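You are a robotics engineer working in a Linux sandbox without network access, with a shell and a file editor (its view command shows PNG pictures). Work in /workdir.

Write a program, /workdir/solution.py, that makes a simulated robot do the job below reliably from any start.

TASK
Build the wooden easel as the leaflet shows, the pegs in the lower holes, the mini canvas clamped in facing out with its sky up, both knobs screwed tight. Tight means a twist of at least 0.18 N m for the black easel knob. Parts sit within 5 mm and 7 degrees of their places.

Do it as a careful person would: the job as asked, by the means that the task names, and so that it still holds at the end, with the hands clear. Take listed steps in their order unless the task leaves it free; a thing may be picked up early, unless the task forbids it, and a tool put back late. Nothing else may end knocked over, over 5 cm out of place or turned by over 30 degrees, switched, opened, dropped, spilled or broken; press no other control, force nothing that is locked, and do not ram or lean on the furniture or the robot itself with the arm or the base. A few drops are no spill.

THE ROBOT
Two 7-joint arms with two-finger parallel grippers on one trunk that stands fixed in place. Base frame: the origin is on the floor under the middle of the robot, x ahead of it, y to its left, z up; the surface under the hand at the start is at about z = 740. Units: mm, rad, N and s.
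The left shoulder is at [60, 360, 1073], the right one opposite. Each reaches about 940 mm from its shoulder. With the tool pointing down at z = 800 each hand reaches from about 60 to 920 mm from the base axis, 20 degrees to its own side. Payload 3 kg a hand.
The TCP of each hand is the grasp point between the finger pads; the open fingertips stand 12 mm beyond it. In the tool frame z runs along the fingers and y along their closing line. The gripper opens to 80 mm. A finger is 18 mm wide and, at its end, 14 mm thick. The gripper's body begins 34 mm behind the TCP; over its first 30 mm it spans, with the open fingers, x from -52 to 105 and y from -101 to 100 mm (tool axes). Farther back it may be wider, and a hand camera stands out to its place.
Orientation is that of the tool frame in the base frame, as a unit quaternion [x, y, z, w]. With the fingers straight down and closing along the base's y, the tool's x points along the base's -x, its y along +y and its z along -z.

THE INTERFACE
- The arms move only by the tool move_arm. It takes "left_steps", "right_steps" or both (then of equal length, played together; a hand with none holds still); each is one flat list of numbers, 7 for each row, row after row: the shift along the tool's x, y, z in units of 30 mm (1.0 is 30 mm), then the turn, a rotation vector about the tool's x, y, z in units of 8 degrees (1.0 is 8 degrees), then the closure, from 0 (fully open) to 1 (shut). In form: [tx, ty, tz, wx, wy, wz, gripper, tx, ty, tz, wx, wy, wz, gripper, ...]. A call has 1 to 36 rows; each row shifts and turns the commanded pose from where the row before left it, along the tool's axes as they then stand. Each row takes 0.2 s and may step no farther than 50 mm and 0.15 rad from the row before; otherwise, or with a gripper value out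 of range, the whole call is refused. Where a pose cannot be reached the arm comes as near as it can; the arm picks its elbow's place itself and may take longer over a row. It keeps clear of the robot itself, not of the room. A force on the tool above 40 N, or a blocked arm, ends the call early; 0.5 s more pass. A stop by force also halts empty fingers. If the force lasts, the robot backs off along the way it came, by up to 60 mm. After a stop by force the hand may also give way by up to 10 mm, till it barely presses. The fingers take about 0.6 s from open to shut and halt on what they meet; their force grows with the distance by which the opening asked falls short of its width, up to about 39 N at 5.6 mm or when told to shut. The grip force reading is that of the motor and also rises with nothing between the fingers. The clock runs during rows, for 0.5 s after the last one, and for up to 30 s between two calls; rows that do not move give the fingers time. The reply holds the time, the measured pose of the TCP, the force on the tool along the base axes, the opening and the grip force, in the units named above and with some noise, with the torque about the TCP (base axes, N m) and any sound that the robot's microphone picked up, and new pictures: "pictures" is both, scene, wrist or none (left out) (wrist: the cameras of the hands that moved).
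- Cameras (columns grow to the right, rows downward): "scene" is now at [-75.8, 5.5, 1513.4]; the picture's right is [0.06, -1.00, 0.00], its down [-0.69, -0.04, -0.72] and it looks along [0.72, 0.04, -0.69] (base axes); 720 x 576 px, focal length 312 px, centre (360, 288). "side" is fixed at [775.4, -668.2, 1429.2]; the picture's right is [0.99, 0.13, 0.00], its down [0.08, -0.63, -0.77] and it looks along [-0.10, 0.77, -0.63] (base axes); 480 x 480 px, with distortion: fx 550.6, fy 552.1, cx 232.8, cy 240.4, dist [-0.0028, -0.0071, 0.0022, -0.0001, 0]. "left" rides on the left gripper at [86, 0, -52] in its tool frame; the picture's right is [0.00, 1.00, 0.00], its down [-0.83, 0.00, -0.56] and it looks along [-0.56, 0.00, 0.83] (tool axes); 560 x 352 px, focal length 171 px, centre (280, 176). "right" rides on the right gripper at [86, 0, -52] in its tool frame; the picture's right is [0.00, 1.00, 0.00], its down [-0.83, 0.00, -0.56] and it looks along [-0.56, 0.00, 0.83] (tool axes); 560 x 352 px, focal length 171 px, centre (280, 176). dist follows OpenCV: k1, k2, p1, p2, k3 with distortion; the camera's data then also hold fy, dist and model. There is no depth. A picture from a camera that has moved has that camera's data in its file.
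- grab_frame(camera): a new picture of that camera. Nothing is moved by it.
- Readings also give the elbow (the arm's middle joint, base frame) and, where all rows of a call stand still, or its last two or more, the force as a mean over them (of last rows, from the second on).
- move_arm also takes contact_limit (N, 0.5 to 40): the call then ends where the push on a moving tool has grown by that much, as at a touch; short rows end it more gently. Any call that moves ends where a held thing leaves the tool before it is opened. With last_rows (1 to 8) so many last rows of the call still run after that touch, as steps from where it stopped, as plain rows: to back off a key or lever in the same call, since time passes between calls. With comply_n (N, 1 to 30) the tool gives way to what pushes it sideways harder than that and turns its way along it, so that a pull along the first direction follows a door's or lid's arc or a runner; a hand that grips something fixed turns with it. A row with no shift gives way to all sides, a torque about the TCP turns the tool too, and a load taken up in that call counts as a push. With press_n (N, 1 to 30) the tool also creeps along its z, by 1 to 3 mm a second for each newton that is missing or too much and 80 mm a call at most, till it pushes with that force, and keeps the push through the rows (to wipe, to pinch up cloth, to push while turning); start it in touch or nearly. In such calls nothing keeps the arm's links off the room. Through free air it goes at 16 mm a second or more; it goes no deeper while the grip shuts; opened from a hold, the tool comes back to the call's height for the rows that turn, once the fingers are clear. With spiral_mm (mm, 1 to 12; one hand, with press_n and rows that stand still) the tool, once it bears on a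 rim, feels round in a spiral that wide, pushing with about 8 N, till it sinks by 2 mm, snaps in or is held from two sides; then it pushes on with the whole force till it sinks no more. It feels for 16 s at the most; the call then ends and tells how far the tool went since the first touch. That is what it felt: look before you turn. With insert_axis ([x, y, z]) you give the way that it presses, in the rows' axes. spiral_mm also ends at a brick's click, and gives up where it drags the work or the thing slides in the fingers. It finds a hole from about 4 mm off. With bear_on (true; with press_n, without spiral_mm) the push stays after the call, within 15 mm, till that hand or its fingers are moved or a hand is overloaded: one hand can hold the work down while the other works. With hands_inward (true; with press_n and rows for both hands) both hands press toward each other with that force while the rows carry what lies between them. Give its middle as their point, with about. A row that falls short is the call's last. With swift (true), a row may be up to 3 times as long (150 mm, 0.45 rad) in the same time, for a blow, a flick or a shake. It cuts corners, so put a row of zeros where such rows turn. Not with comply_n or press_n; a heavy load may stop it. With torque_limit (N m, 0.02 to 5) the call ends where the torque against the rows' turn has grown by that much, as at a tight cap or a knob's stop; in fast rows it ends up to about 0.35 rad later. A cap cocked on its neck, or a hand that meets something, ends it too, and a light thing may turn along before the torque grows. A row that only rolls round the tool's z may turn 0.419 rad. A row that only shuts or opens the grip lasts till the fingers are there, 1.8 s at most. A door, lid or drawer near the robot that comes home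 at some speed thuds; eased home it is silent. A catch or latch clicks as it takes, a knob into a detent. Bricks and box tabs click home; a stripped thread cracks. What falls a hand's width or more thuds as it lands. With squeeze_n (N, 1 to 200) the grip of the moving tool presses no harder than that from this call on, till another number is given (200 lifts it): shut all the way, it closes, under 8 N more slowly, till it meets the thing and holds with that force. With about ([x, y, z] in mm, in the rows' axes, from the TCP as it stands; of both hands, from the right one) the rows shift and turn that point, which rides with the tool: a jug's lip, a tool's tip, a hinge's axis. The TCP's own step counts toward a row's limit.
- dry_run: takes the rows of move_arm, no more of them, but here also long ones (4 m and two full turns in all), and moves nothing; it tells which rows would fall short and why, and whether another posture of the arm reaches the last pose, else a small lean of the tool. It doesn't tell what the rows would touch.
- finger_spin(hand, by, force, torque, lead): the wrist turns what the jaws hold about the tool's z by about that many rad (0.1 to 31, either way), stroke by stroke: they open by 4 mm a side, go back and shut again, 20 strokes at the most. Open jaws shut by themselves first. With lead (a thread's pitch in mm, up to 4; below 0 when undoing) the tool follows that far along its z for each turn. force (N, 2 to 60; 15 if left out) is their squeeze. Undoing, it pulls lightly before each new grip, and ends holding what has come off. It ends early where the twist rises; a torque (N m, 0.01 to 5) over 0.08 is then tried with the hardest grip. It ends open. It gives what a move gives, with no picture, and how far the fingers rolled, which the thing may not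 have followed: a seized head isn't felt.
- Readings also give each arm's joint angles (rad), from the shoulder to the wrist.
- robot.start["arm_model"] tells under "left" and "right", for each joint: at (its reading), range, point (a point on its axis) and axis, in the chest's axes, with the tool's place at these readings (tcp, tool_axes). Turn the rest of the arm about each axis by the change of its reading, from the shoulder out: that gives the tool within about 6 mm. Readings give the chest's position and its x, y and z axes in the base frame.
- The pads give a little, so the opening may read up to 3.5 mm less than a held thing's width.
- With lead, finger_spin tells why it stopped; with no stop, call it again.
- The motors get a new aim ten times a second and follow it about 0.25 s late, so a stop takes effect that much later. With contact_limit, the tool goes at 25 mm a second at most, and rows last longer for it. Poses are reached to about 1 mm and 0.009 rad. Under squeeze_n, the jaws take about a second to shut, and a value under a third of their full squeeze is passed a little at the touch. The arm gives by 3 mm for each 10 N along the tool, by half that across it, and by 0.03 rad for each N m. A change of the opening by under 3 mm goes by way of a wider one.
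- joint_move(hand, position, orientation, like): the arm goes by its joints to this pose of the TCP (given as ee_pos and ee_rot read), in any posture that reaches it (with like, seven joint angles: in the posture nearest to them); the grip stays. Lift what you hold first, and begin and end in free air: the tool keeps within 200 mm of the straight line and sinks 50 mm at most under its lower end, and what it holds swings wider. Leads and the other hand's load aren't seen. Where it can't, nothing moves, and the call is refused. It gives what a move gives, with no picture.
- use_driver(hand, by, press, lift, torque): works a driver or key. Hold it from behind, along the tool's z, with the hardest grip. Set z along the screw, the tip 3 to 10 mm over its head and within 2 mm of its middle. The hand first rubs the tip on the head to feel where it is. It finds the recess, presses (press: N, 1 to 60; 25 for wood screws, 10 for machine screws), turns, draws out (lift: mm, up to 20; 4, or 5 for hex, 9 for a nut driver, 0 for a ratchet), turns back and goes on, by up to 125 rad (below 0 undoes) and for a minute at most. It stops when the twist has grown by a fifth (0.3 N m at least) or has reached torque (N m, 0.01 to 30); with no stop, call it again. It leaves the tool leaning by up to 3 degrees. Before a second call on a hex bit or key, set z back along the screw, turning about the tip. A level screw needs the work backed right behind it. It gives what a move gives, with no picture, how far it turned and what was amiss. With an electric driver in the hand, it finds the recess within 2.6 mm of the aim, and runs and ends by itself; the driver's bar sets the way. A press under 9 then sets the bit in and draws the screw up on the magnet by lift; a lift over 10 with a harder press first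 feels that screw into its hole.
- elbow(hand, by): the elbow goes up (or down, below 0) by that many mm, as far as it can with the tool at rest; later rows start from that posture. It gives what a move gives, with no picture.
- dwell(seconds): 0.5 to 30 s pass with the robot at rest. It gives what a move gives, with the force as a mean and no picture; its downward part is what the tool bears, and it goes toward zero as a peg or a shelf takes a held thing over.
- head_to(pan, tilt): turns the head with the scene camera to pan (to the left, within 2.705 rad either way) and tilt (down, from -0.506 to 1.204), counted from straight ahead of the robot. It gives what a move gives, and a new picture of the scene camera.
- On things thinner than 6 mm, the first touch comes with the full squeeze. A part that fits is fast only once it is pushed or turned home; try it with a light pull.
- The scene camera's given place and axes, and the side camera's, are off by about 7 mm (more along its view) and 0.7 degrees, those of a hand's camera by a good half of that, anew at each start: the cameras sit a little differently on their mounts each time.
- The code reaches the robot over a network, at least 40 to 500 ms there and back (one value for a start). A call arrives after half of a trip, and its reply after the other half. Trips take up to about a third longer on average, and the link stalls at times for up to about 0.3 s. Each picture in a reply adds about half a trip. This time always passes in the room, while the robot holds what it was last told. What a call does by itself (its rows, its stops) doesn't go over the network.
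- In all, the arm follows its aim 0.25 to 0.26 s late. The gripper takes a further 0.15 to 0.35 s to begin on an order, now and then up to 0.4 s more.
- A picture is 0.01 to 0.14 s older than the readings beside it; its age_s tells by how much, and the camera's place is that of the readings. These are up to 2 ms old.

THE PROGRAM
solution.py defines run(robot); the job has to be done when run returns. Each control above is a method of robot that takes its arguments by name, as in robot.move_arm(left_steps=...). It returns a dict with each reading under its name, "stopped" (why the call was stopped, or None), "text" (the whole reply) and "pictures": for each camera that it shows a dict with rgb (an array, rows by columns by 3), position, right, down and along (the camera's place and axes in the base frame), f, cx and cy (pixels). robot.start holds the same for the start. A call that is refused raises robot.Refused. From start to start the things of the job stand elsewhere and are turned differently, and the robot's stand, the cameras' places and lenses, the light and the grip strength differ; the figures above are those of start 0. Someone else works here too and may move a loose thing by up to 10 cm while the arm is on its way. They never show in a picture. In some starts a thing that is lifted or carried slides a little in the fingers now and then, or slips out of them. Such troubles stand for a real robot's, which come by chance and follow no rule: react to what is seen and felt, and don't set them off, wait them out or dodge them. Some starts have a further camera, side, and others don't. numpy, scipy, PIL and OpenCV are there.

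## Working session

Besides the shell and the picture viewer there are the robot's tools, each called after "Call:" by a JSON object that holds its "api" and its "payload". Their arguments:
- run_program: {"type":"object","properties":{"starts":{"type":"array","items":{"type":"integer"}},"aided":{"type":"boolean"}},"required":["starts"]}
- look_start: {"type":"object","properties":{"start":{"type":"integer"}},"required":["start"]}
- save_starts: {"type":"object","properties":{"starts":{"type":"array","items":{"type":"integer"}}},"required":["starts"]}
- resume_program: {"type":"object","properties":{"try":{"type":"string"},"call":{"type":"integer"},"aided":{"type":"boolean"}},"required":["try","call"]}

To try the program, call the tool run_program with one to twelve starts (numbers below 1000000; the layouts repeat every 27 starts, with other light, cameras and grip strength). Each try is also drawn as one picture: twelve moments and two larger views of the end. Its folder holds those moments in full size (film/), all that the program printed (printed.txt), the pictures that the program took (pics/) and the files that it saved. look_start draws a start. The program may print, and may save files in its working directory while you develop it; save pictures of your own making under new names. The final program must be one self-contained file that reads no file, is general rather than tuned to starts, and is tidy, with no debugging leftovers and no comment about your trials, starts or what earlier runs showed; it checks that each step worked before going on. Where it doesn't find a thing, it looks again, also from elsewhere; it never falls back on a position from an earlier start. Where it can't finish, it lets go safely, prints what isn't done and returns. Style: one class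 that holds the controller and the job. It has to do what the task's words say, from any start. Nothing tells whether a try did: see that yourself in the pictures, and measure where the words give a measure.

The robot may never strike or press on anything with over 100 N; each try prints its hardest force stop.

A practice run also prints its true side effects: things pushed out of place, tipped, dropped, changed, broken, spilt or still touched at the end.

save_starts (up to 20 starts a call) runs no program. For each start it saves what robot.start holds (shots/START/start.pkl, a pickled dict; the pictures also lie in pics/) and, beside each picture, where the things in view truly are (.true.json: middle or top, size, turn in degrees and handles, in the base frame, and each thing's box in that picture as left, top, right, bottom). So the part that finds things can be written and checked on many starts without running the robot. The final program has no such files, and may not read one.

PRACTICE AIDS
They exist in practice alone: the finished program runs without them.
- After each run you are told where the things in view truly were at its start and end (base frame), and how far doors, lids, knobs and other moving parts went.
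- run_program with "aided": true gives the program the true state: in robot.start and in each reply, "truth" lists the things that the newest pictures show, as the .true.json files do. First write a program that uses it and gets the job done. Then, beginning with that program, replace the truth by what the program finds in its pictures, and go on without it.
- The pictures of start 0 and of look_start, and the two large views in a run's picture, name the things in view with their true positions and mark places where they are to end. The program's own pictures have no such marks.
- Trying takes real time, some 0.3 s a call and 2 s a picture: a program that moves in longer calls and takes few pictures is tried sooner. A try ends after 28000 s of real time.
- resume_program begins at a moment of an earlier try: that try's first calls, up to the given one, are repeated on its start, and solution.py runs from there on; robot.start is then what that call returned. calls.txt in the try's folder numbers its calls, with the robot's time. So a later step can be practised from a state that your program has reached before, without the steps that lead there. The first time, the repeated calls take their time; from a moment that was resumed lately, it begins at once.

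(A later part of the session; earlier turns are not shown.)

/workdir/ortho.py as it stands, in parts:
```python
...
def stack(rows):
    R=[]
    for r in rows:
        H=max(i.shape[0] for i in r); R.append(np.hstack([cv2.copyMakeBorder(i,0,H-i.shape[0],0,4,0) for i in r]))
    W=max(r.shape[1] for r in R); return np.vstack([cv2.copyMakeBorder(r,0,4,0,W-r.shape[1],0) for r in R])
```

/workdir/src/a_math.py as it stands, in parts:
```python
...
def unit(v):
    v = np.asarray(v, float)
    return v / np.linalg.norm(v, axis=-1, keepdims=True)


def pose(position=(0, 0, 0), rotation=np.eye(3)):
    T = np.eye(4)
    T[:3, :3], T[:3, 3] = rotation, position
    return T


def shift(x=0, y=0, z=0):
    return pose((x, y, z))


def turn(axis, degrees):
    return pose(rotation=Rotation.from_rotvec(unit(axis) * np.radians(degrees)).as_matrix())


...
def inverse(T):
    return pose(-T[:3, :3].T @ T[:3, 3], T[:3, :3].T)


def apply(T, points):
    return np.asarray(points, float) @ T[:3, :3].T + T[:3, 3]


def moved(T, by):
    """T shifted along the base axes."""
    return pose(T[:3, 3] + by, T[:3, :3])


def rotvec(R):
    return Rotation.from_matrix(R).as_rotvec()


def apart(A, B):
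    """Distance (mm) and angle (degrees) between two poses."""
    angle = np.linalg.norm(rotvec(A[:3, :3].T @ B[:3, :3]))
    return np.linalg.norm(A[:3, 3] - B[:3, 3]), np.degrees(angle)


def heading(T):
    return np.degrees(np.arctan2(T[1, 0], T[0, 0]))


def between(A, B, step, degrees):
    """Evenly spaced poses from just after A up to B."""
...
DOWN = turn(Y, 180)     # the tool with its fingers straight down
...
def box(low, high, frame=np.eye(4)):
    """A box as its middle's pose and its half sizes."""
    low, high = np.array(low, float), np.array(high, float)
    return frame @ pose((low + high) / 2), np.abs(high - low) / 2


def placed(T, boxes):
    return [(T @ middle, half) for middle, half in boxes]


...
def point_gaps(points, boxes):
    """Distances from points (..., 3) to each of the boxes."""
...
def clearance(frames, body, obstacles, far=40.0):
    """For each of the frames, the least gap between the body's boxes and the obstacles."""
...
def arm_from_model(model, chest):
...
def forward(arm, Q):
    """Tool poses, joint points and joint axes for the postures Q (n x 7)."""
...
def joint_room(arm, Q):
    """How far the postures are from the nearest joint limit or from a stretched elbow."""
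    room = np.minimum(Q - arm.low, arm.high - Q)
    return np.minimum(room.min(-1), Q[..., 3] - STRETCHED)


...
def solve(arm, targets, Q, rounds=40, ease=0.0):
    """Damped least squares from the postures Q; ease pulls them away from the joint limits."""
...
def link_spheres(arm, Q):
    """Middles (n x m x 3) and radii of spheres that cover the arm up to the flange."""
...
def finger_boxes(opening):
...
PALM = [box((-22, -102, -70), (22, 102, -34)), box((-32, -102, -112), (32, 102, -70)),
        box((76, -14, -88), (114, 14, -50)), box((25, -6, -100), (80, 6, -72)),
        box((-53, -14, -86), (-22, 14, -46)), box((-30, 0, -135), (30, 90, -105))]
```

View /workdir/v/a.png

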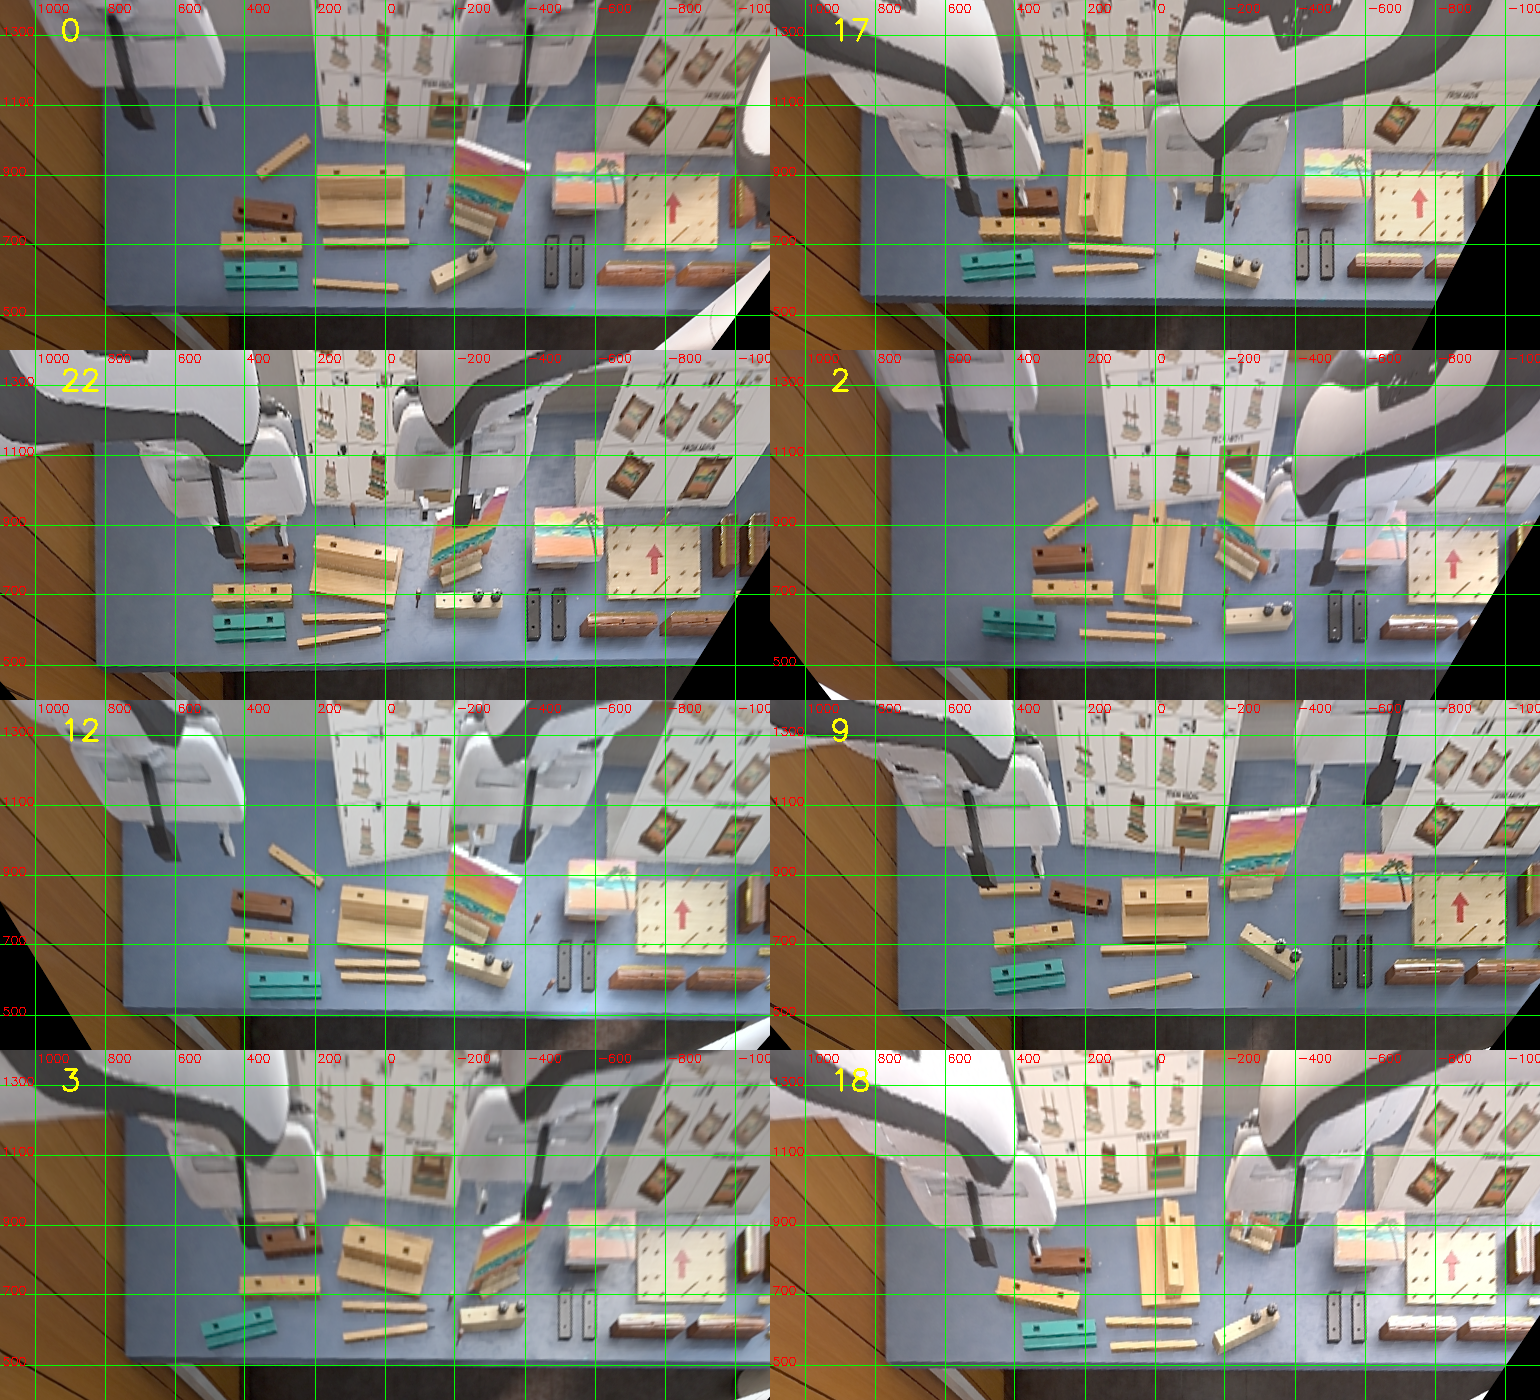

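```bash
cd /workdir
cat > src/b_parts.py <<'EOF'


# ---------------------------------------------------------------- the parts
# Each part has its own frame: x along its length, its front towards -y, z = 0 at its foot.

RAIL = shift(0, 12, 56.4) @ turn(X, -10)    # the top of the base's rail; z runs up the uprights
SOCKET = 30.0                               # depth of the rail's sockets
SIDES = (60, -60)                           # where the uprights stand along the rail
PEG_HOLE = 62 - SOCKET                      # heights above the rail ...
LEDGE_SEAT = PEG_HOLE + 7
CANVAS_SEAT = LEDGE_SEAT + 16
CLAMP_SEAT = CANVAS_SEAT + 127 - 7
CROWN_SEAT = 236 - SOCKET
KNOB_SEAT = CROWN_SEAT + 12

SOLIDS = {
    'base': [box((-120, -80, 0), (120, 80, 16)), box((-110, -20, -44), (110, 20, 0), RAIL)],
    'upright': [box((-8, -8, 0), (8, 8, 233)), box((-3, -3, 233), (3, 3, 260))],
    'trough': [box((-100, -2, 0), (100, 34, 14)), box((-100, -34, 0), (100, -2, 4)),
               box((-100, -34, 0), (100, -28.5, 14))],
    'ledge': [box((-110, -26.5, 0), (110, 26.5, 16)), box((-110, -26.5, 0), (110, -18.5, 23))],
    'clamp': [box((-82, -26.5, 7), (82, 26.5, 23)), box((-82, -26.5, 0), (82, -18.5, 23))],
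    'crown': [box((-85, -12, 0), (85, 12, 12))],
    'peg': [box((-3, -3, 0), (3, 3, 28)), box((-7, -7, 28), (7, 7, 48))],
    'knob': [box((-7, -7, 0), (7, 7, 6)), box((-13, -13, 6), (13, 13, 20))],
    'canvas': [box((-89, -8, 0), (89, 8, 127))],
    'block': [box((-90, -20, 0), (90, 20, 32))],
    'stand': [box((-60, -40, 0), (60, 40, 12)), box((-60, 10, 0), (60, 20, 34)),
              box((-60, -20, 0), (60, -10, 34))],
}
EOF
cat > src/m_motion.py <<'EOF'


HANDS = ('left', 'right')
OTHER = {'left': 'right', 'right': 'left'}
OUTWARD = {'left': 1, 'right': -1}


class Trouble(Exception):
    pass


class Easel:
    def __init__(self, robot):
        self.robot = robot
        start = robot.start
        chest = pose(start['chest position'], np.array(start['chest axes']).T)
        self.arm = {hand: arm_from_model(start['arm_model'][hand], chest) for hand in HANDS}
        self.note(start)
        self.aim = dict(self.tool)
        self.opening = dict.fromkeys(HANDS, 80.0)
        self.held = dict.fromkeys(HANDS)
        self.parts = {}
        self.table = 740.0
        self.room = []

    # ------------------------------------------------------------ readings and rows

    def note(self, reply):
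        self.reply = reply
        self.tool = {hand: pose(reply[hand + '_ee_pos'],
                                Rotation.from_quat(reply[hand + '_ee_rot']).as_matrix())
                     for hand in HANDS}
        self.joints = {hand: np.array(reply[hand + '_joint angles']) for hand in HANDS}
        self.width = {hand: reply[hand + '_grip_width'] for hand in HANDS}
        self.force = {hand: np.array(reply[hand + '_ft_force']) for hand in HANDS}
        return reply

    def drive(self, hand, poses, **options):
        """Runs the tool through the poses, one row each. Tells whether it got to the end."""
        for first in range(0, len(poses), 36):
            rows, at = [], self.aim[hand]
            for T in poses[first:first + 36]:
                step, at = inverse(at) @ T, T
                rows += [*step[:3, 3] / 30, *np.degrees(rotvec(step[:3, :3])) / 8,
                         1 - self.opening[hand] / 80]
            steps = {hand + '_steps': [float(value) for value in rows]}
            reply = self.note(self.robot.move_arm(pictures='none', **steps, **options))
            distance, angle = apart(self.tool[hand], at)
            arrived = not reply['stopped'] and distance < 6 and angle < 4
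            self.aim[hand] = at if arrived and 'press_n' not in options else self.tool[hand]
            if not arrived:
                return False
        return True

    def line(self, hand, goal, step=20, degrees=5, **options):
        return self.drive(hand, between(self.aim[hand], goal, step, degrees), **options)

    def settle(self, hand, goal, tolerance=0.5):
        """Steps on till the measured pose, not just the commanded one, is at the goal."""
        for _ in range(3):
            distance, angle = apart(self.tool[hand], goal)
            if distance < tolerance and angle < 0.3:
                break
            self.aim[hand] = self.tool[hand]
            self.line(hand, goal)

    def fingers(self, hand, opening, **options):
        self.opening[hand] = float(np.clip(opening, 0, 80))
        self.drive(hand, [self.aim[hand]], **options)

    # ------------------------------------------------------------ planning

    def solids(self, part):
        return placed(part.pose, SOLIDS[part.kind])

    def obstacles(self, hand, but=()):
        """Everything on the table, the room around it and the other arm."""
        boxes = list(self.room)
        for part in self.parts.values():
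            if not any(part is other for other in (*but, self.held[hand])):
                boxes += self.solids(part)
        other = OTHER[hand]
        middles, radii = link_spheres(self.arm[other], self.joints[other])
        boxes += [(pose(middle), np.full(3, 0.85 * r)) for middle, r in zip(middles[0], radii)]
        return boxes + placed(self.tool[other], PALM + finger_boxes(self.opening[other]))

    def tabletop(self):
        return [box((480, -1500, self.table - 200), (1400, 900, self.table))]

    def body(self, hand):
        part = self.held[hand]
        if part is None:
            return PALM + finger_boxes(self.opening[hand])
        return PALM + finger_boxes(self.width[hand]) + placed(part.in_tool, SOLIDS[part.kind])

    def link_gaps(self, hand, Q, obstacles):
        middles, radii = link_spheres(self.arm[hand], Q)
        return (point_gaps(middles, obstacles).min(-1) - radii).min(-1)

    def postures(self, hand, targets):
        """For each target, postures that reach it, and how much joint room each has."""
        arm, targets = self.arm[hand], np.asarray(targets).reshape(-1, 4, 4)
        seeds = np.array([[0, 0.4, 0, 1.8, wrist, 1.0, roll]
                          for wrist in (-1.8, 0, 1.8) for roll in (-2.6, -0.8, 1.0)])
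        Q = np.tile(seeds, (len(targets), 1, 1))
        way = targets[:, :3, 3] - 200 * targets[:, :3, 2] - arm.points[1]
        Q[..., 0] = (np.arctan2(way[:, 1], way[:, 0]) * arm.axes[0, 2])[:, None]
        Q, reached = solve(arm, np.repeat(targets, len(seeds), 0), Q.reshape(-1, 7), 45, 0.12)
        room = np.where(reached, joint_room(arm, Q), -1)
        obstacles = self.obstacles(hand) + self.tabletop()
        room[reached] = np.minimum(room[reached], self.link_gaps(hand, Q[reached], obstacles) / 25)
        return Q.reshape(len(targets), -1, 7), room.reshape(len(targets), -1)

    def follow(self, hand, paths, start):
        """The postures that the arm goes through along each path, and whether it can."""
        arm, length = self.arm[hand], max(map(len, paths))
        poses = np.array([path + path[-1:] * (length - len(path)) for path in paths])
        Q, track = np.broadcast_to(start, (len(paths), 7)), []
        possible = np.ones(len(paths), bool)
        for i in range(length):
            after, reached = solve(arm, poses[:, i], Q, 8)
            possible &= reached & (np.abs(after - Q).max(1) < 0.7)
            Q = after
            track.append(Q)
        return poses, np.stack(track, 1), possible

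    def route(self, hand, goal, then=(), step=35):
        """Rows through free air to the goal, from which the arm can go on through `then`."""
        arm, start, now = self.arm[hand], self.aim[hand], self.joints[hand]
        Q, room = self.postures(hand, [goal])
        ends = []
        for i in np.argsort(np.abs(Q[0] - now).sum(1)):
            if room[0, i] > 0 and all(np.abs(Q[0, i] - q).max() > 0.8 for q in ends):
                ends.append(Q[0, i])
        swings = [[start, goal]]
        for q in ends[:3]:
            stations = forward(arm, now + np.linspace(0, 1, 5)[1:-1, None] * (q - now))[0]
            swings.append([start, *stations, goal])
        paths, costs = [], []
        top = max(start[2, 3], goal[2, 3])
        for swing, lift, pull in itertools.product(swings, (0, 50, 110, 180, 260), (0, 0.6)):
            corners = []
            for T in (start, goal):
                rise = top + lift - T[2, 3]
                inward = unit((arm.points[1] - T[:3, 3]) * (1, 1, 0))
                corners.append(T[:3, 3] + rise * (Z + pull * inward))
            stations = [pose(at, T[:3, :3]) for at, T in zip(np.linspace(*corners, len(swing)), swing)]
            path = [start]
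            for T in stations + [goal]:
                if max(apart(path[-1], T)) > 0.01:
                    path += between(path[-1], T, step, 7)
            paths.append(path[1:] or [goal])
            costs.append(len(path) + 2 * pull)
        tail = [goal]
        for T in then:
            tail += between(tail[-1], T, 30, 7)
        poses, track, possible = self.follow(hand, paths, now)
        after = self.follow(hand, [tail] * len(paths), track[:, -1])
        possible &= after[2]
        obstacles, body = self.obstacles(hand) + self.tabletop(), self.body(hand)
        needed = min(12, clearance([start, goal], body, obstacles).min() - 1.5)
        best = None
        for k in np.nonzero(possible)[0]:
            n = len(paths[k])
            gaps = clearance(poses[k, :n], body, obstacles)
            links = self.link_gaps(hand, track[k, :n], obstacles)
            if gaps.min() < needed or links.min() < min(0, links[0] - 1):
                continue
            room = joint_room(arm, np.r_[track[k, n // 4:], after[1][k]]).min()
            cost = (costs[k] + 0.5 * np.maximum(30 - np.minimum(gaps, links + 15), 0).sum()
                    + 150 * max(0.3 - room, 0))
            if best is None or cost < best[0]:
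                best = cost, paths[k]
        return best and best[1]

    def travel(self, hand, goal, then=(), step=35):
        path = self.route(hand, goal, then, step)
        if path is None:
            raise Trouble('no way for the %s hand' % hand)
        if not self.drive(hand, path):
            raise Trouble('the %s hand was stopped on its way' % hand)

    def rest(self, hand):
        """Puts the arm out of the way, in its plain posture."""
        goal = shift(430, 430 * OUTWARD[hand], self.table + 330) @ DOWN
        if apart(self.aim[hand], goal)[0] < 5:
            return
        self.travel(hand, goal)
        posture = solve(self.arm[hand], goal, [0, 0, 0, 2.2, 0, 1.0, 0])[0][0]
        if np.abs(posture - self.joints[hand]).max() > 0.3:
            self.note(self.robot.joint_move(
                hand=hand, position=goal[:3, 3].tolist(), like=posture.tolist(),
                orientation=Rotation.from_matrix(goal[:3, :3]).as_quat().tolist()))
EOF
cat > dev.py <<'EOF'

import pickle
np.set_printoptions(precision=2,suppress=True,linewidth=170)
KIND={'easel base':'base','easel upright':'upright','brush trough':'trough','canvas ledge':'ledge','dark canvas clamp':'clamp','crown rail':'crown','ledge peg':'peg','black easel knob':'knob','mini canvas':'canvas','fittings block':'block','slotted canvas block':'stand'}
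def truepose(t):
    k=KIND[t['name']]; T=pose(t['centre'])@turn(Z,t['yaw'])
    if k=='upright' and t['tilt']>45: return T@turn(Y,-90)@shift(0,0,-130)
    T[2,3]=t['foot_top_z'][0]; return T
class Dev(Easel):
    def world(s,truth):
        s.parts={}; n={}
        for t in truth:
            if t['name'] in KIND:
                k=KIND[t['name']]; n[k]=n.get(k,0)+1
                s.parts[k+(str(n[k]) if k in('upright','peg','knob') else '')]=SimpleNamespace(kind=k,pose=truepose(t))
    def tr(s,cam='scene',names=None):
        o=s.robot.grab_frame(camera=cam)
        for t in o['truth']:
            if names and any(n in t['name'] for n in names): print('   TRUTH',t['name'],t['centre'],t['yaw'],t['tilt'],t['foot_top_z'])
        return o['truth']
    def say(s,h,msg=''):
        o=s.reply; print(msg,h,'t',o['t'],'p',s.tool[h][:3,3],'F',o[h+'_ft_force'],'T',o[h+'_torque'],'w',o[h+'_grip_width'],o[h+'_finger_force'],'stop',o['stopped'],[l for l in o['text'].split('\n') if not l.startswith(('left_','right_','chest','head','t:'))])
    def snap(s,c,name):
        o=s.robot.grab_frame(camera=c); d=dict(o['pictures'][c]); d['truth']=o.get('truth'); d['tool']=s.tool.get(c); d['width']=s.width.get(c)
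        pickle.dump(d,open(name+'.pkl','wb')); return d
EOF
cat > e2.py <<'EOF'
def run(robot):
    s=Dev(robot); s.world(robot.start['truth']); P=s.parts; h='left'
    print(list(P))
    s.rest('right')
    # crown press-drag
    c=P['crown'].pose[:3,3]; inward=unit((s.arm[h].points[1]-c)*(1,1,0))
    R=turn(Z,np.degrees(np.arctan2(-inward[1],-inward[0])))@DOWN@turn(Y,-35)
    print(R[:3,2],R[:3,0])
    if R[0,2]<0: R=R@turn(Y,70)
    R=R@turn(Z,180) if R[2,0]<0 else R
    tip=apply(R,[(9,0,12),(-9,0,12)]); tip=tip[np.argmin(tip[:,2])]
    G=pose(c+12*Z-tip,R[:3,:3])
    s.fingers(h,0)
    s.travel(h,moved(G,20*Z),[G]); s.say(h,'hover')
    s.line(h,moved(G,-4*Z),step=4,contact_limit=3); s.say(h,'touch')
    s.line(h,moved(s.aim[h],-1.0*Z),step=4); s.say(h,'press')
    for i in range(3):
        s.line(h,moved(s.aim[h],inward*15),step=6); s.say(h,'drag')
    s.line(h,moved(s.aim[h],50*Z+inward*20)); s.tr('left',['crown'])
    # park both uprights
    for n,y in(('upright1',600),('upright2',540)):
        u=P[n]; g=shift(0,0,125)@turn(Y,-90)@shift(0,0,-5.5)
        if (u.pose@g)[1,0]>0 : pass
        g=min((g,g@turn(Z,180)),key=lambda g:(u.pose@g)[0,0])
        G=u.pose@g; s.opening[h]=30
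        s.travel(h,moved(G,50*Z),[G]); s.line(h,G,contact_limit=8); s.say(h,'at '+n)
        s.fingers(h,0); s.say(h,'shut'); u.in_tool=inverse(s.tool[h])@u.pose; s.held[h]=u
        s.line(h,moved(G,50*Z)); s.say(h,'lifted')
        U=pose((680,y,748))@turn(Z,0)@turn(Y,-90)@shift(0,0,-130); G=U@g
        s.travel(h,moved(G,50*Z),[G]); s.line(h,moved(G,-1*Z),contact_limit=3); s.say(h,'down')
        s.fingers(h,30); s.held[h]=None; u.pose=U; s.line(h,moved(G,50*Z))
    s.tr('left',['upright'])
    # base press-drag, open fingers
    B=P['base'].pose; G=B@shift(0,-55,16+12)@turn(Z,90)@DOWN@turn(Y,-15)
    if G[0,2]<0: G=G@turn(Y,30)
    s.opening[h]=80
    s.travel(h,moved(G,30*Z),[G]); s.line(h,moved(G,-4*Z),step=4,contact_limit=6); s.say(h,'touch')
    for f in (2,2):
        s.line(h,moved(s.aim[h],-f*Z),step=4); s.say(h,'press')
        s.line(h,moved(s.aim[h],-20*X),step=6); s.say(h,'drag'); s.tr('left',['base'])
    s.line(h,moved(s.aim[h],60*Z)); s.tr('left',['base'])
EOF
cat src/a_math.py src/b_parts.py src/m_motion.py dev.py e2.py > solution.py; python -c "import solution"
```

```text
(no output)
```

Call:
{"api": "run_program", "payload": {"starts": [0], "aided": true}}

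```text
start 0: the program ran to its end; ended at 98 s after 39 calls; force stops 0; side effects: none; picture: runs/009_start0/film.png
truly, at the start (base frame, mm): easel base middle [800.0, 64.0, 770.0], turned -90.0 degrees; easel upright middle [559.0, 66.0, 748.0], turned 87.0 degrees; ledge peg middle [731.0, -98.0, 764.0], turned -132.0 degrees; easel upright middle [676.0, 37.0, 748.0], turned 91.0 degrees; ledge peg middle [798.0, -120.0, 764.0], turned -162.0 degrees; brush trough middle [586.0, 340.0, 747.0], turned -89.0 degrees; canvas ledge middle [671.0, 336.0, 751.0], turned -90.0 degrees; dark canvas clamp middle [750.0, 328.0, 751.0], turned 83.0 degrees; crown rail middle [908.0, 277.0, 746.0], turned -53.0 degrees; mini canvas middle [755.0, -250.0, 815.0], turned -110.0 degrees; black easel knob middle [612.0, -234.0, 782.0], turned -64.0 degrees; black easel knob middle [633.0, -277.0, 782.0], turned -64.0 degrees; fittings block middle [604.0, -216.0, 760.0], turned -64.0 degrees; slotted canvas block middle [755.0, -250.0, 757.0], turned -110.0 degrees; black canvas cradle middle [632.0, -467.0, 748.0], turned -90.0 degrees; black canvas cradle middle [632.0, -537.0, 748.0], turned -90.0 degrees
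truly, at the end (base frame, mm): easel base middle [799.0, 64.0, 770.0], turned -89.0 degrees; easel upright middle [679.0, 601.0, 748.0], turned 0.0 degrees; ledge peg middle [731.0, -98.0, 764.0], turned -132.0 degrees; easel upright middle [680.0, 539.0, 748.0], turned 0.0 degrees; ledge peg middle [798.0, -120.0, 764.0], turned -162.0 degrees; brush trough middle [586.0, 340.0, 747.0], turned -89.0 degrees; canvas ledge middle [671.0, 336.0, 751.0], turned -90.0 degrees; dark canvas clamp middle [750.0, 328.0, 751.0], turned 83.0 degrees; crown rail middle [873.0, 280.0, 746.0], turned -53.0 degrees; mini canvas middle [755.0, -250.0, 815.0], turned -110.0 degrees; black easel knob middle [612.0, -234.0, 782.0], turned -64.0 degrees; black easel knob middle [633.0, -277.0, 782.0], turned -64.0 degrees; fittings block middle [604.0, -216.0, 760.0], turned -64.0 degrees; slotted canvas block middle [755.0, -250.0, 757.0], turned -110.0 degrees; leaflet middle [1054.0, -45.0, 873.0], turned -94.0 degrees; black canvas cradle middle [632.0, -467.0, 748.0], turned -90.0 degrees
 got"]
at upright2 left t 63.3 p [676.6  42.  755. ] F [0.2, 0.4, -0.3] T [0.0, -0.03, 0.02] w 30.1 0.1 stop None ["left joints allow a turn about the tool's z of: [2.967, -3.665]"]
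shut left t 65.0 p [676.2  41.6 754.9] F [0.6, 0.6, 0.9] T [0.02, 0.0, -0.04] w 15.3 39.5 stop None ["left joints allow a turn about the tool's z of: [2.967, -3.665]"]
lifted left t 66.5 p [675.6  41.9 804.3] F [-0.2, 0.4, -1.0] T [-0.01, 0.02, 0.06] w 15.3 38.8 stop None ["left joints allow a turn about the tool's z of: [2.967, -3.665]"]
down left t 74.6 p [684.8 538.8 754.8] F [-0.1, -0.3, -0.9] T [0.02, 0.01, 0.0] w 15.3 39.0 stop stopped in row 3 (left hand): the force on the tool changed by as much as was asked; the commanded pose now lies on the row's line, as far along as the tool got ["left joints allow a turn about the tool's z of: [0.698, -6.109]", "stopped in row 3 (left hand): the force on the tool changed by as much as was asked; the commanded pose now lies on the row's line, as far along as the tool got"]
   TRUTH easel upright [679.0, 601.0, 748.0] 0.0 90 [740.0, 756.0]
   TRUTH easel upright [680.0, 539.0, 748.0] 0.0 90 [740.0, 756.0]
touch left t 88.4 p [745.8  65.3 772.1] F [0.5, 0.7, 0.8] T [0.05, -0.02, -0.03] w 80.0 0.0 stop stopped in row 9 (left hand): the force on the tool changed by as much as was asked; the commanded pose now lies on the row's line, as far along as the tool got ["left joints allow a turn about the tool's z of: [4.538, -2.094]", "stopped in row 9 (left hand): the force on the tool changed by as much as was asked; the commanded pose now lies on the row's line, as far along as the tool got"]
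press left t 89.5 p [745.9  65.  772.1] F [-0.2, 1.1, 3.4] T [0.18, 0.02, 0.0] w 80.0 0.1 stop None ["left joints allow a turn about the tool's z of: [4.538, -2.094]"]
drag left t 91.2 p [726.4  65.  772.3] F [1.1, 0.7, 5.1] T [0.26, 0.0, -0.02] w 80.0 0.0 stop None ["left joints allow a turn about the tool's z of: [4.538, -2.094]"]
   TRUTH easel base [799.0, 64.0, 770.0] -89.0 0 [740.0, 800.0]
press left t 93.0 p [726.1  64.8 772.2] F [-0.8, 0.8, 8.6] T [0.31, 0.06, 0.0] w 80.0 0.1 stop None ["left joints allow a turn about the tool's z of: [4.538, -2.094]"]
drag left t 94.7 p [705.6  64.3 767.7] F [-0.2, 0.2, 0.7] T [0.04, -0.02, 0.0] w 80.0 0.0 stop None ["left joints allow a turn about the tool's z of: [4.712, -2.269]"]
   TRUTH easel base [799.0, 64.0, 770.0] -89.0 0 [740.0, 800.0]
   TRUTH easel base [799.0, 64.0, 770.0] -89.0 0 [740.0, 800.0]
```

```bash
cd /workdir && cut -c1-175 runs/009_start0/printed.txt
```

```text
['base', 'upright1', 'peg1', 'upright2', 'peg2', 'trough', 'ledge', 'clamp', 'crown', 'canvas', 'knob1', 'knob2', 'block', 'stand']
[ 0.57 -0.06 -0.82] [-0.82  0.08 -0.57]
hover left t 14.8 p [909.  277.3 786.6] F [0.4, 0.4, -0.3] T [0.01, -0.02, -0.02] w 0.3 29.9 stop None ["left joints allow a turn about the tool's z of: [0.873, -5.76]"]
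touch left t 17.2 p [908.9 276.8 767.1] F [-0.5, -0.1, 0.8] T [0.02, 0.02, 0.02] w 0.3 30.0 stop stopped in row 6 (left hand): the force on the tool changed by as much as was 
press left t 18.3 p [908.5 277.  767. ] F [0.8, 0.4, 1.2] T [0.01, 0.0, -0.03] w 0.3 30.2 stop None ["left joints allow a turn about the tool's z of: [0.873, -5.76]"]
drag left t 19.8 p [893.4 278.4 767. ] F [0.6, -0.6, 1.8] T [-0.03, 0.02, 0.03] w 0.3 29.6 stop None ["left joints allow a turn about the tool's z of: [1.047, -5.76]"]
drag left t 21.3 p [879.  279.6 766.9] F [0.5, 0.1, 3.3] T [0.02, -0.01, -0.02] w 0.3 29.8 stop None ["left joints allow a turn about the tool's z of: [1.047, -5.934]"]
drag left t 22.8 p [863.6 281.2 767.2] F [0.2, 0.8, 4.0] T [0.01, -0.02, 0.01] w 0.3 30.0 stop None ["left joints allow a turn about the tool's z of: [1.222, -5.934]"]
   TRUTH crown rail [873.0, 280.0, 746.0] -53.0 0 [740.0, 752.0]
at upright1 left t 39.8 p [559.1  71.5 754.1] F [1.1, 0.0, 0.1] T [0.0, 0.0, 0.05] w 30.0 0.2 stop None ["left joints allow a turn about the tool's z of: [6.283, -0.698]"]
shut left t 42.1 p [559.3  70.7 754.6] F [-0.3, 1.5, 2.7] T [-0.07, 0.0, 0.0] w 15.4 39.0 stop None ["left joints allow a turn about the tool's z of: [6.283, -0.698]"]
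lifted left t 43.6 p [559.1  71.6 803.5] F [0.7, 1.4, -0.9] T [-0.07, 0.04, -0.03] w 15.4 38.6 stop None ["left joints allow a turn about the tool's z of: [6.283, -0.698]"]
down left t 52.0 p [685.5 600.4 754.4] F [0.2, -0.5, 0.2] T [-0.02, -0.05, -0.02] w 15.4 38.6 stop stopped in row 3 (left hand): the force on the tool changed by as much as wa
at upright2 left t 63.3 p [676.6  42.  755. ] F [0.2, 0.4, -0.3] T [0.0, -0.03, 0.02] w 30.1 0.1 stop None ["left joints allow a turn about the tool's z of: [2.967, -3.665]"]
shut left t 65.0 p [676.2  41.6 754.9] F [0.6, 0.6, 0.9] T [0.02, 0.0, -0.04] w 15.3 39.5 stop None ["left joints allow a turn about the tool's z of: [2.967, -3.665]"]
lifted left t 66.5 p [675.6  41.9 804.3] F [-0.2, 0.4, -1.0] T [-0.01, 0.02, 0.06] w 15.3 38.8 stop None ["left joints allow a turn about the tool's z of: [2.967, -3.665]"]
down left t 74.6 p [684.8 538.8 754.8] F [-0.1, -0.3, -0.9] T [0.02, 0.01, 0.0] w 15.3 39.0 stop stopped in row 3 (left hand): the force on the tool changed by as much as was 
   TRUTH easel upright [679.0, 601.0, 748.0] 0.0 90 [740.0, 756.0]
   TRUTH easel upright [680.0, 539.0, 748.0] 0.0 90 [740.0, 756.0]
touch left t 88.4 p [745.8  65.3 772.1] F [0.5, 0.7, 0.8] T [0.05, -0.02, -0.03] w 80.0 0.0 stop stopped in row 9 (left hand): the force on the tool changed by as much as was 
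press left t 89.5 p [745.9  65.  772.1] F [-0.2, 1.1, 3.4] T [0.18, 0.02, 0.0] w 80.0 0.1 stop None ["left joints allow a turn about the tool's z of: [4.538, -2.094]"]
drag left t 91.2 p [726.4  65.  772.3] F [1.1, 0.7, 5.1] T [0.26, 0.0, -0.02] w 80.0 0.0 stop None ["left joints allow a turn about the tool's z of: [4.538, -2.094]"]
   TRUTH easel base [799.0, 64.0, 770.0] -89.0 0 [740.0, 800.0]
press left t 93.0 p [726.1  64.8 772.2] F [-0.8, 0.8, 8.6] T [0.31, 0.06, 0.0] w 80.0 0.1 stop None ["left joints allow a turn about the tool's z of: [4.538, -2.094]"]
drag left t 94.7 p [705.6  64.3 767.7] F [-0.2, 0.2, 0.7] T [0.04, -0.02, 0.0] w 80.0 0.0 stop None ["left joints allow a turn about the tool's z of: [4.712, -2.269]"]
   TRUTH easel base [799.0, 64.0, 770.0] -89.0 0 [740.0, 800.0]
   TRUTH easel base [799.0, 64.0, 770.0] -89.0 0 [740.0, 800.0]
```

View /workdir/runs/009_start0/film.png

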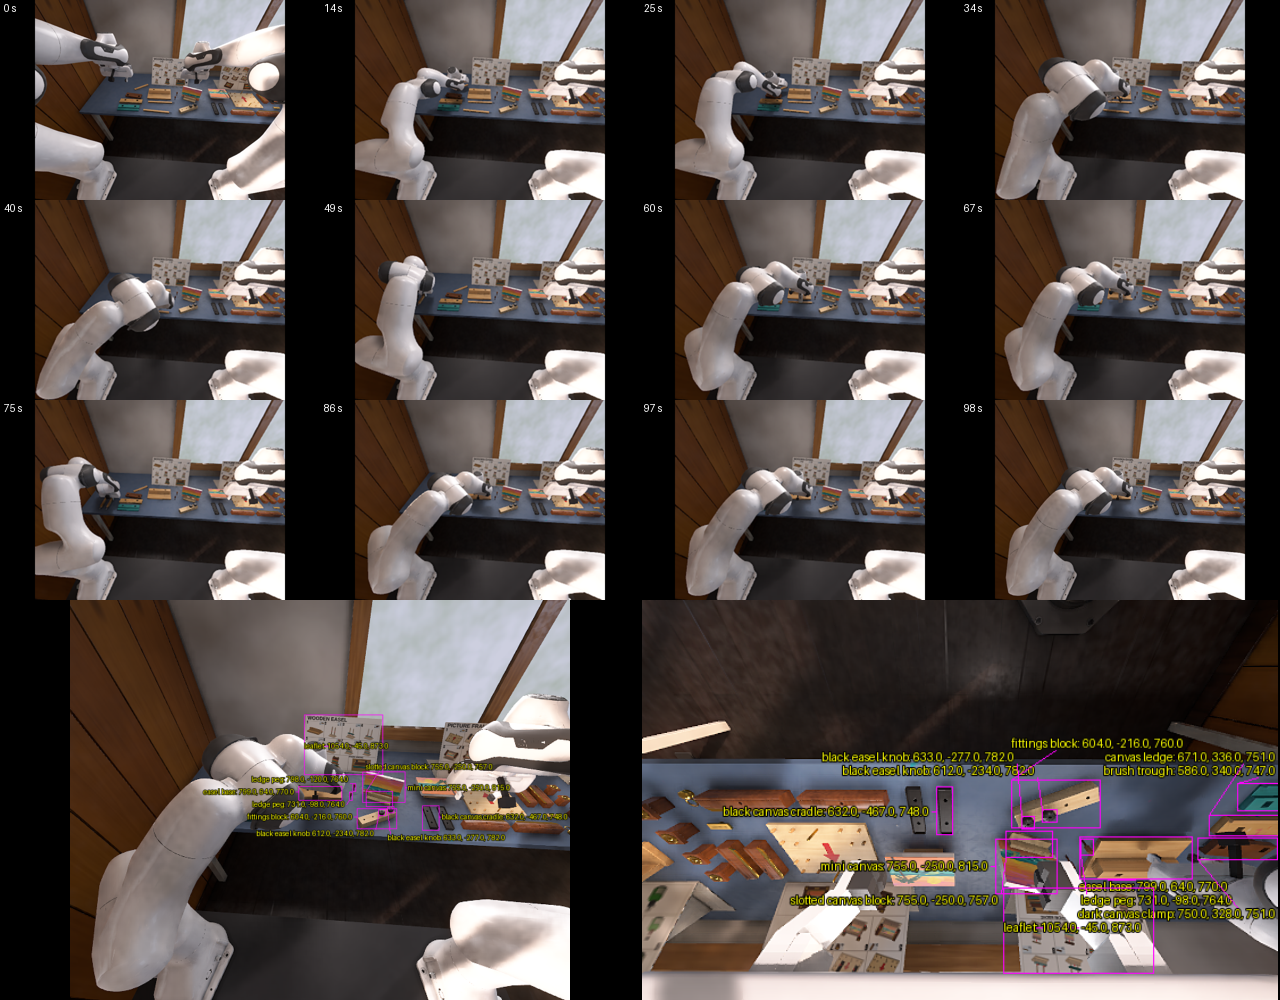

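```bash
cd /workdir && tail -14 runs/009_start0/calls.txt && cat > e2.py <<'EOF'
def run(robot):
    s=Dev(robot); s.world(s.tr('scene')+s.tr('left')); P=s.parts; h='left'
    s.parts={k:v for k,v in P.items() if k in('base','canvas','clamp','ledge','trough')}
    B=P['base'].pose
    G=B@shift(0,-45,16)@turn(Z,90)@DOWN@turn(Y,-30)
    if G[0,2]<0: G=G@turn(Y,60)
    G=G@turn(Z,180) if G[2,0]<0 else G
    G=G@shift(9,0,-12)
    s.fingers(h,60)
    s.travel(h,moved(G,30*Z),[G]); s.line(h,moved(G,-4*Z),step=4,contact_limit=6); s.say(h,'touch')
    s.line(h,moved(s.aim[h],-6*Z),step=4); s.say(h,'press')
    for i in range(2):
        s.line(h,moved(s.aim[h],-10*X),step=3); s.say(h,'drag'); s.tr('left',['base'])
    s.line(h,moved(s.aim[h],70*Z-20*X)); s.world(s.tr('left',['base'])); B=s.parts['base'].pose
    s.parts={k:v for k,v in s.parts.items() if k in('base','canvas','clamp','ledge','trough')}
    G=B@shift(0,12+20+16,53-8)@turn(Z,90)@DOWN@turn(Y,-22)
    if G[0,2]<0: G=G@turn(Y,44)
    G=G@turn(Z,180) if G[2,0]<0 else G
    s.opening[h]=80
    s.travel(h,G@shift(0,0,-40),[G]); s.line(h,G,contact_limit=6); s.say(h,'behind')
    for i in range(3):
        s.line(h,moved(s.aim[h],-30*X),step=8); s.say(h,'drag'); s.tr('left',['base'])
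    s.line(h,s.aim[h]@shift(0,0,-50))
EOF
cat src/a_math.py src/b_parts.py src/m_motion.py dev.py e2.py > solution.py; python -c "import solution"
```

```text
26 74.6 s move_arm
27 76.2 s move_arm
28 77.7 s move_arm
29 78.1 s grab_frame
30 85.5 s move_arm
31 88.4 s move_arm
32 89.5 s move_arm
33 91.2 s move_arm
34 91.7 s grab_frame
35 93.0 s move_arm
36 94.7 s move_arm
37 95.1 s grab_frame
38 96.8 s move_arm
39 97.2 s grab_frame
```

Call:
{"api": "resume_program", "payload": {"try": "009_start0", "call": 28, "aided": true}}

```text
start 0: the program ran to its end; ended at 111 s after 21 calls; force stops 0; side effects: none; picture: runs/010_start0/film.png
truly, at the start (base frame, mm): easel base middle [800.0, 64.0, 770.0], turned -90.0 degrees; easel upright middle [559.0, 66.0, 748.0], turned 87.0 degrees; ledge peg middle [731.0, -98.0, 764.0], turned -132.0 degrees; easel upright middle [676.0, 37.0, 748.0], turned 91.0 degrees; ledge peg middle [798.0, -120.0, 764.0], turned -162.0 degrees; brush trough middle [586.0, 340.0, 747.0], turned -89.0 degrees; canvas ledge middle [671.0, 336.0, 751.0], turned -90.0 degrees; dark canvas clamp middle [750.0, 328.0, 751.0], turned 83.0 degrees; crown rail middle [908.0, 277.0, 746.0], turned -53.0 degrees; mini canvas middle [755.0, -250.0, 815.0], turned -110.0 degrees; black easel knob middle [612.0, -234.0, 782.0], turned -64.0 degrees; black easel knob middle [633.0, -277.0, 782.0], turned -64.0 degrees; fittings block middle [604.0, -216.0, 760.0], turned -64.0 degrees; slotted canvas block middle [755.0, -250.0, 757.0], turned -110.0 degrees; black canvas cradle middle [632.0, -467.0, 748.0], turned -90.0 degrees; black canvas cradle middle [632.0, -537.0, 748.0], turned -90.0 degrees
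truly, at the end (base frame, mm): easel base middle [711.0, 64.0, 770.0], turned -89.0 degrees; easel upright middle [679.0, 601.0, 748.0], turned 0.0 degrees; ledge peg middle [731.0, -98.0, 764.0], turned -132.0 degrees; easel upright middle [680.0, 539.0, 748.0], turned 0.0 degrees; ledge peg middle [798.0, -120.0, 764.0], turned -162.0 degrees; brush trough middle [586.0, 340.0, 747.0], turned -89.0 degrees; canvas ledge middle [671.0, 336.0, 751.0], turned -90.0 degrees; dark canvas clamp middle [750.0, 328.0, 751.0], turned 83.0 degrees; crown rail middle [873.0, 280.0, 746.0], turned -53.0 degrees; mini canvas middle [755.0, -250.0, 815.0], turned -110.0 degrees; black easel knob middle [612.0, -234.0, 782.0], turned -64.0 degrees; black easel knob middle [633.0, -277.0, 782.0], turned -64.0 degrees; fittings block middle [604.0, -216.0, 760.0], turned -64.0 degrees; slotted canvas block middle [755.0, -250.0, 757.0], turned -110.0 degrees; leaflet middle [1054.0, -45.0, 873.0], turned -94.0 degrees; black canvas cradle middle [632.0, -467.0, 748.0], turned -90.0 degrees
touch left t 88.4 p [759.2  64.3 773.2] F [-0.4, 0.4, 0.2] T [-0.01, -0.03, -0.02] w 60.1 0.1 stop stopped in row 9 (left hand): the force on the tool changed by as much as was asked; the commanded pose now lies on the row's line, as far along as the tool got ["left joints allow a turn about the tool's z of: [1.745, -5.411]", "stopped in row 9 (left hand): the force on the tool changed by as much as was asked; the commanded pose now lies on the row's line, as far along as the tool got"]
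press left t 89.7 p [759.7  64.1 773.2] F [-2.4, 1.3, 9.5] T [0.15, 0.02, 0.04] w 60.4 0.8 stop None ["left joints allow a turn about the tool's z of: [1.745, -5.411]"]
drag left t 91.4 p [750.9  65.  773.1] F [2.0, 0.2, 8.5] T [0.12, 0.0, -0.02] w 60.4 0.1 stop None ["left joints allow a turn about the tool's z of: [1.745, -5.411]"]
   TRUTH easel base [799.0, 64.0, 770.0] -89.0 0 [740.0, 800.0]
drag left t 93.7 p [741.5  64.3 773.2] F [3.3, 1.3, 9.5] T [0.21, -0.03, -0.08] w 60.4 0.3 stop None ["left joints allow a turn about the tool's z of: [1.92, -5.411]"]
   TRUTH easel base [799.0, 64.0, 770.0] -89.0 0 [740.0, 800.0]
   TRUTH easel base [799.0, 64.0, 770.0] -89.0 0 [740.0, 800.0]
behind left t 101.9 p [846.1  64.3 784.3] F [-0.3, -0.4, -0.1] T [0.04, -0.01, 0.03] w 80.0 0.0 stop None ["left joints allow a turn about the tool's z of: [1.222, -5.061]"]
drag left t 103.6 p [819.7  64.6 791. ] F [5.7, 2.0, 7.4] T [0.07, 0.08, 0.02] w 79.9 0.1 stop None ["left joints allow a turn about the tool's z of: [1.222, -5.236]"]
   TRUTH easel base [778.0, 64.0, 770.0] -89.0 0 [740.0, 800.0]
drag left t 105.9 p [789.7  64.1 791.7] F [6.9, -0.4, 7.5] T [0.06, 0.08, -0.08] w 79.9 0.0 stop None ["left joints allow a turn about the tool's z of: [1.396, -5.236]"]
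   TRUTH easel base [748.0, 63.0, 770.0] -89.0 0 [740.0, 800.0]
drag left t 108.2 p [759.9  64.6 792. ] F [7.1, 0.8, 7.2] T [0.07, 0.1, -0.12] w 80.0 0.0 stop None ["left joints allow a turn about the tool's z of: [1.571, -5.236]"]
   TRUTH easel base [718.0, 64.0, 770.0] -89.0 0 [740.0, 800.0]
```

```bash
cd /workdir && cat > e2.py <<'EOF'
def run(robot):
    s=Dev(robot); s.world(robot.start['truth']); P=s.parts; h='left'
    s.rest('right')
    def crown():
        t=[t for t in s.tr('left') if t['name']=='crown rail']; return truepose(t[0])
    s.fingers(h,0); C=P['crown'].pose
    for tilt,depth,way,opening in((35,3,1,0),(35,7,-1,0),(45,3,1,0),(45,7,-1,0),(25,3,1,0),(25,7,-1,0),(35,1,1,0),(35,5,-1,40),(35,10,1,40)):
        c=C[:3,3]; inward=unit((s.arm[h].points[1]-c)*(1,1,0))
        if opening: inward=-C[:3,1]*np.sign(C[0,1])
        R=turn(Z,np.degrees(np.arctan2(-inward[1],-inward[0])))@DOWN@turn(Y,-tilt)@turn(Z,180)
        G=pose(c+12*Z,R[:3,:3])@shift(9,0,-12); s.opening[h]=opening
        s.travel(h,moved(G,15*Z),[G])
        s.line(h,moved(G,-4*Z),step=4,contact_limit=3); z=s.tool[h][2,3]-G[2,3]
        s.line(h,moved(s.aim[h],-depth*Z),step=4); F0=s.force[h]; p0=s.tool[h][:3,3]
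        s.line(h,moved(s.aim[h],way*inward*25),step=5); F1=s.force[h]; p1=s.tool[h][:3,3]
        s.line(h,moved(s.aim[h],25*Z)); N=crown()
        print(tilt,depth,way,opening,'z',round(z,1),F0,F1,'hand',p1-p0,'crown',N[:3,3]-c,heading(N)-heading(C)); C=N; P['crown'].pose=C
EOF
cat src/a_math.py src/b_parts.py src/m_motion.py dev.py e2.py > solution.py; python -c "import solution"
```

```text
(no output)
```

Call:
{"api": "run_program", "payload": {"starts": [5], "aided": true}}

```text
start 5: the program ran to its end; ended at 83 s after 56 calls; force stops 0; side effects: none; picture: runs/011_start5/film.png
truly, at the start (base frame, mm): easel base middle [794.0, 25.0, 770.0], turned 88.0 degrees; easel upright middle [576.0, 27.0, 748.0], turned 89.0 degrees; ledge peg middle [584.0, -152.0, 764.0], turned -68.0 degrees; easel upright middle [632.0, 12.0, 748.0], turned 91.0 degrees; ledge peg middle [533.0, -88.0, 764.0], turned -13.0 degrees; brush trough middle [592.0, 309.0, 747.0], turned -81.0 degrees; canvas ledge middle [688.0, 286.0, 751.0], turned -92.0 degrees; dark canvas clamp middle [781.0, 300.0, 751.0], turned -82.0 degrees; crown rail middle [883.0, 356.0, 746.0], turned -90.0 degrees; mini canvas middle [786.0, -275.0, 815.0], turned -53.0 degrees; black easel knob middle [650.0, -311.0, 782.0], turned -88.0 degrees; black easel knob middle [652.0, -359.0, 782.0], turned -88.0 degrees; fittings block middle [649.0, -291.0, 760.0], turned -88.0 degrees; slotted canvas block middle [786.0, -275.0, 757.0], turned -53.0 degrees; black canvas cradle middle [632.0, -517.0, 748.0], turned -90.0 degrees
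truly, at the end (base frame, mm): easel base middle [794.0, 25.0, 770.0], turned 88.0 degrees; easel upright middle [576.0, 27.0, 748.0], turned 89.0 degrees; ledge peg middle [584.0, -152.0, 764.0], turned -68.0 degrees; easel upright middle [632.0, 12.0, 748.0], turned 91.0 degrees; ledge peg middle [533.0, -88.0, 764.0], turned -13.0 degrees; brush trough middle [592.0, 309.0, 747.0], turned -81.0 degrees; canvas ledge middle [688.0, 286.0, 751.0], turned -92.0 degrees; dark canvas clamp middle [772.0, 299.0, 751.0], turned -77.0 degrees; crown rail middle [888.0, 353.0, 746.0], turned -92.0 degrees; mini canvas middle [786.0, -275.0, 815.0], turned -53.0 degrees; black easel knob middle [650.0, -311.0, 782.0], turned -88.0 degrees; black easel knob middle [652.0, -359.0, 782.0], turned -88.0 degrees; black canvas cradle middle [632.0, -517.0, 748.0], turned -90.0 degrees; fittings block middle [649.0, -291.0, 760.0], turned -88.0 degrees; black canvas cradle middle [632.0, -587.0, 748.0], turned -90.0 degrees
35 3 1 0 z 0.3 [ 1.3 -1.   3.6] [2.  0.9 3.6] hand [-25.8   0.2  -0.1] crown [-23.   0.   0.] 0.9999999999999716
35 7 -1 0 z 0.1 [-2.6  0.9 12.2] [-2.   1.4 11. ] hand [25.8  0.3  0. ] crown [25. -1.  0.] -1.9999999999999858
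45 3 1 0 z 0.1 [-1.   0.5  3.6] [1.8 0.1 2.8] hand [-23.6   0.4  -0.1] crown [-15.   0.   0.] 0.0
45 7 -1 0 z 0.3 [-4.4 -1.  11.4] [-1.9 -0.9 10.4] hand [26.8  0.9  0. ] crown [26.  1.  0.] -1.0
25 3 1 0 z 0.1 [-0.2 -0.3  3.7] [2.  0.1 3.9] hand [-22.6   0.4   0.2] crown [-18.   0.   0.] 0.0
25 7 -1 0 z 0.3 [-1.7  0.1  9.3] [-4.1  1.3 12.3] hand [25.6 -0.3 -0.3] crown [25.  0.  0.] 0.0
35 1 1 0 z 0.1 [0.6 1.3 3.8] [0.3 0.8 2.6] hand [-24.8   0.    0.6] crown [-15.  -1.   0.] 0.0
35 5 -1 40 z 0.2 [-2.6  1.   8.7] [0.6 1.2 9.1] hand [25.8 -1.4 -0.2] crown [25. -2.  0.] 0.0
35 10 1 40 z 0.4 [-3.   1.1 12.4] [ 4.   0.3 12.2] hand [-22.7   0.9  -0.2] crown [-25.   0.   0.] 0.0
```

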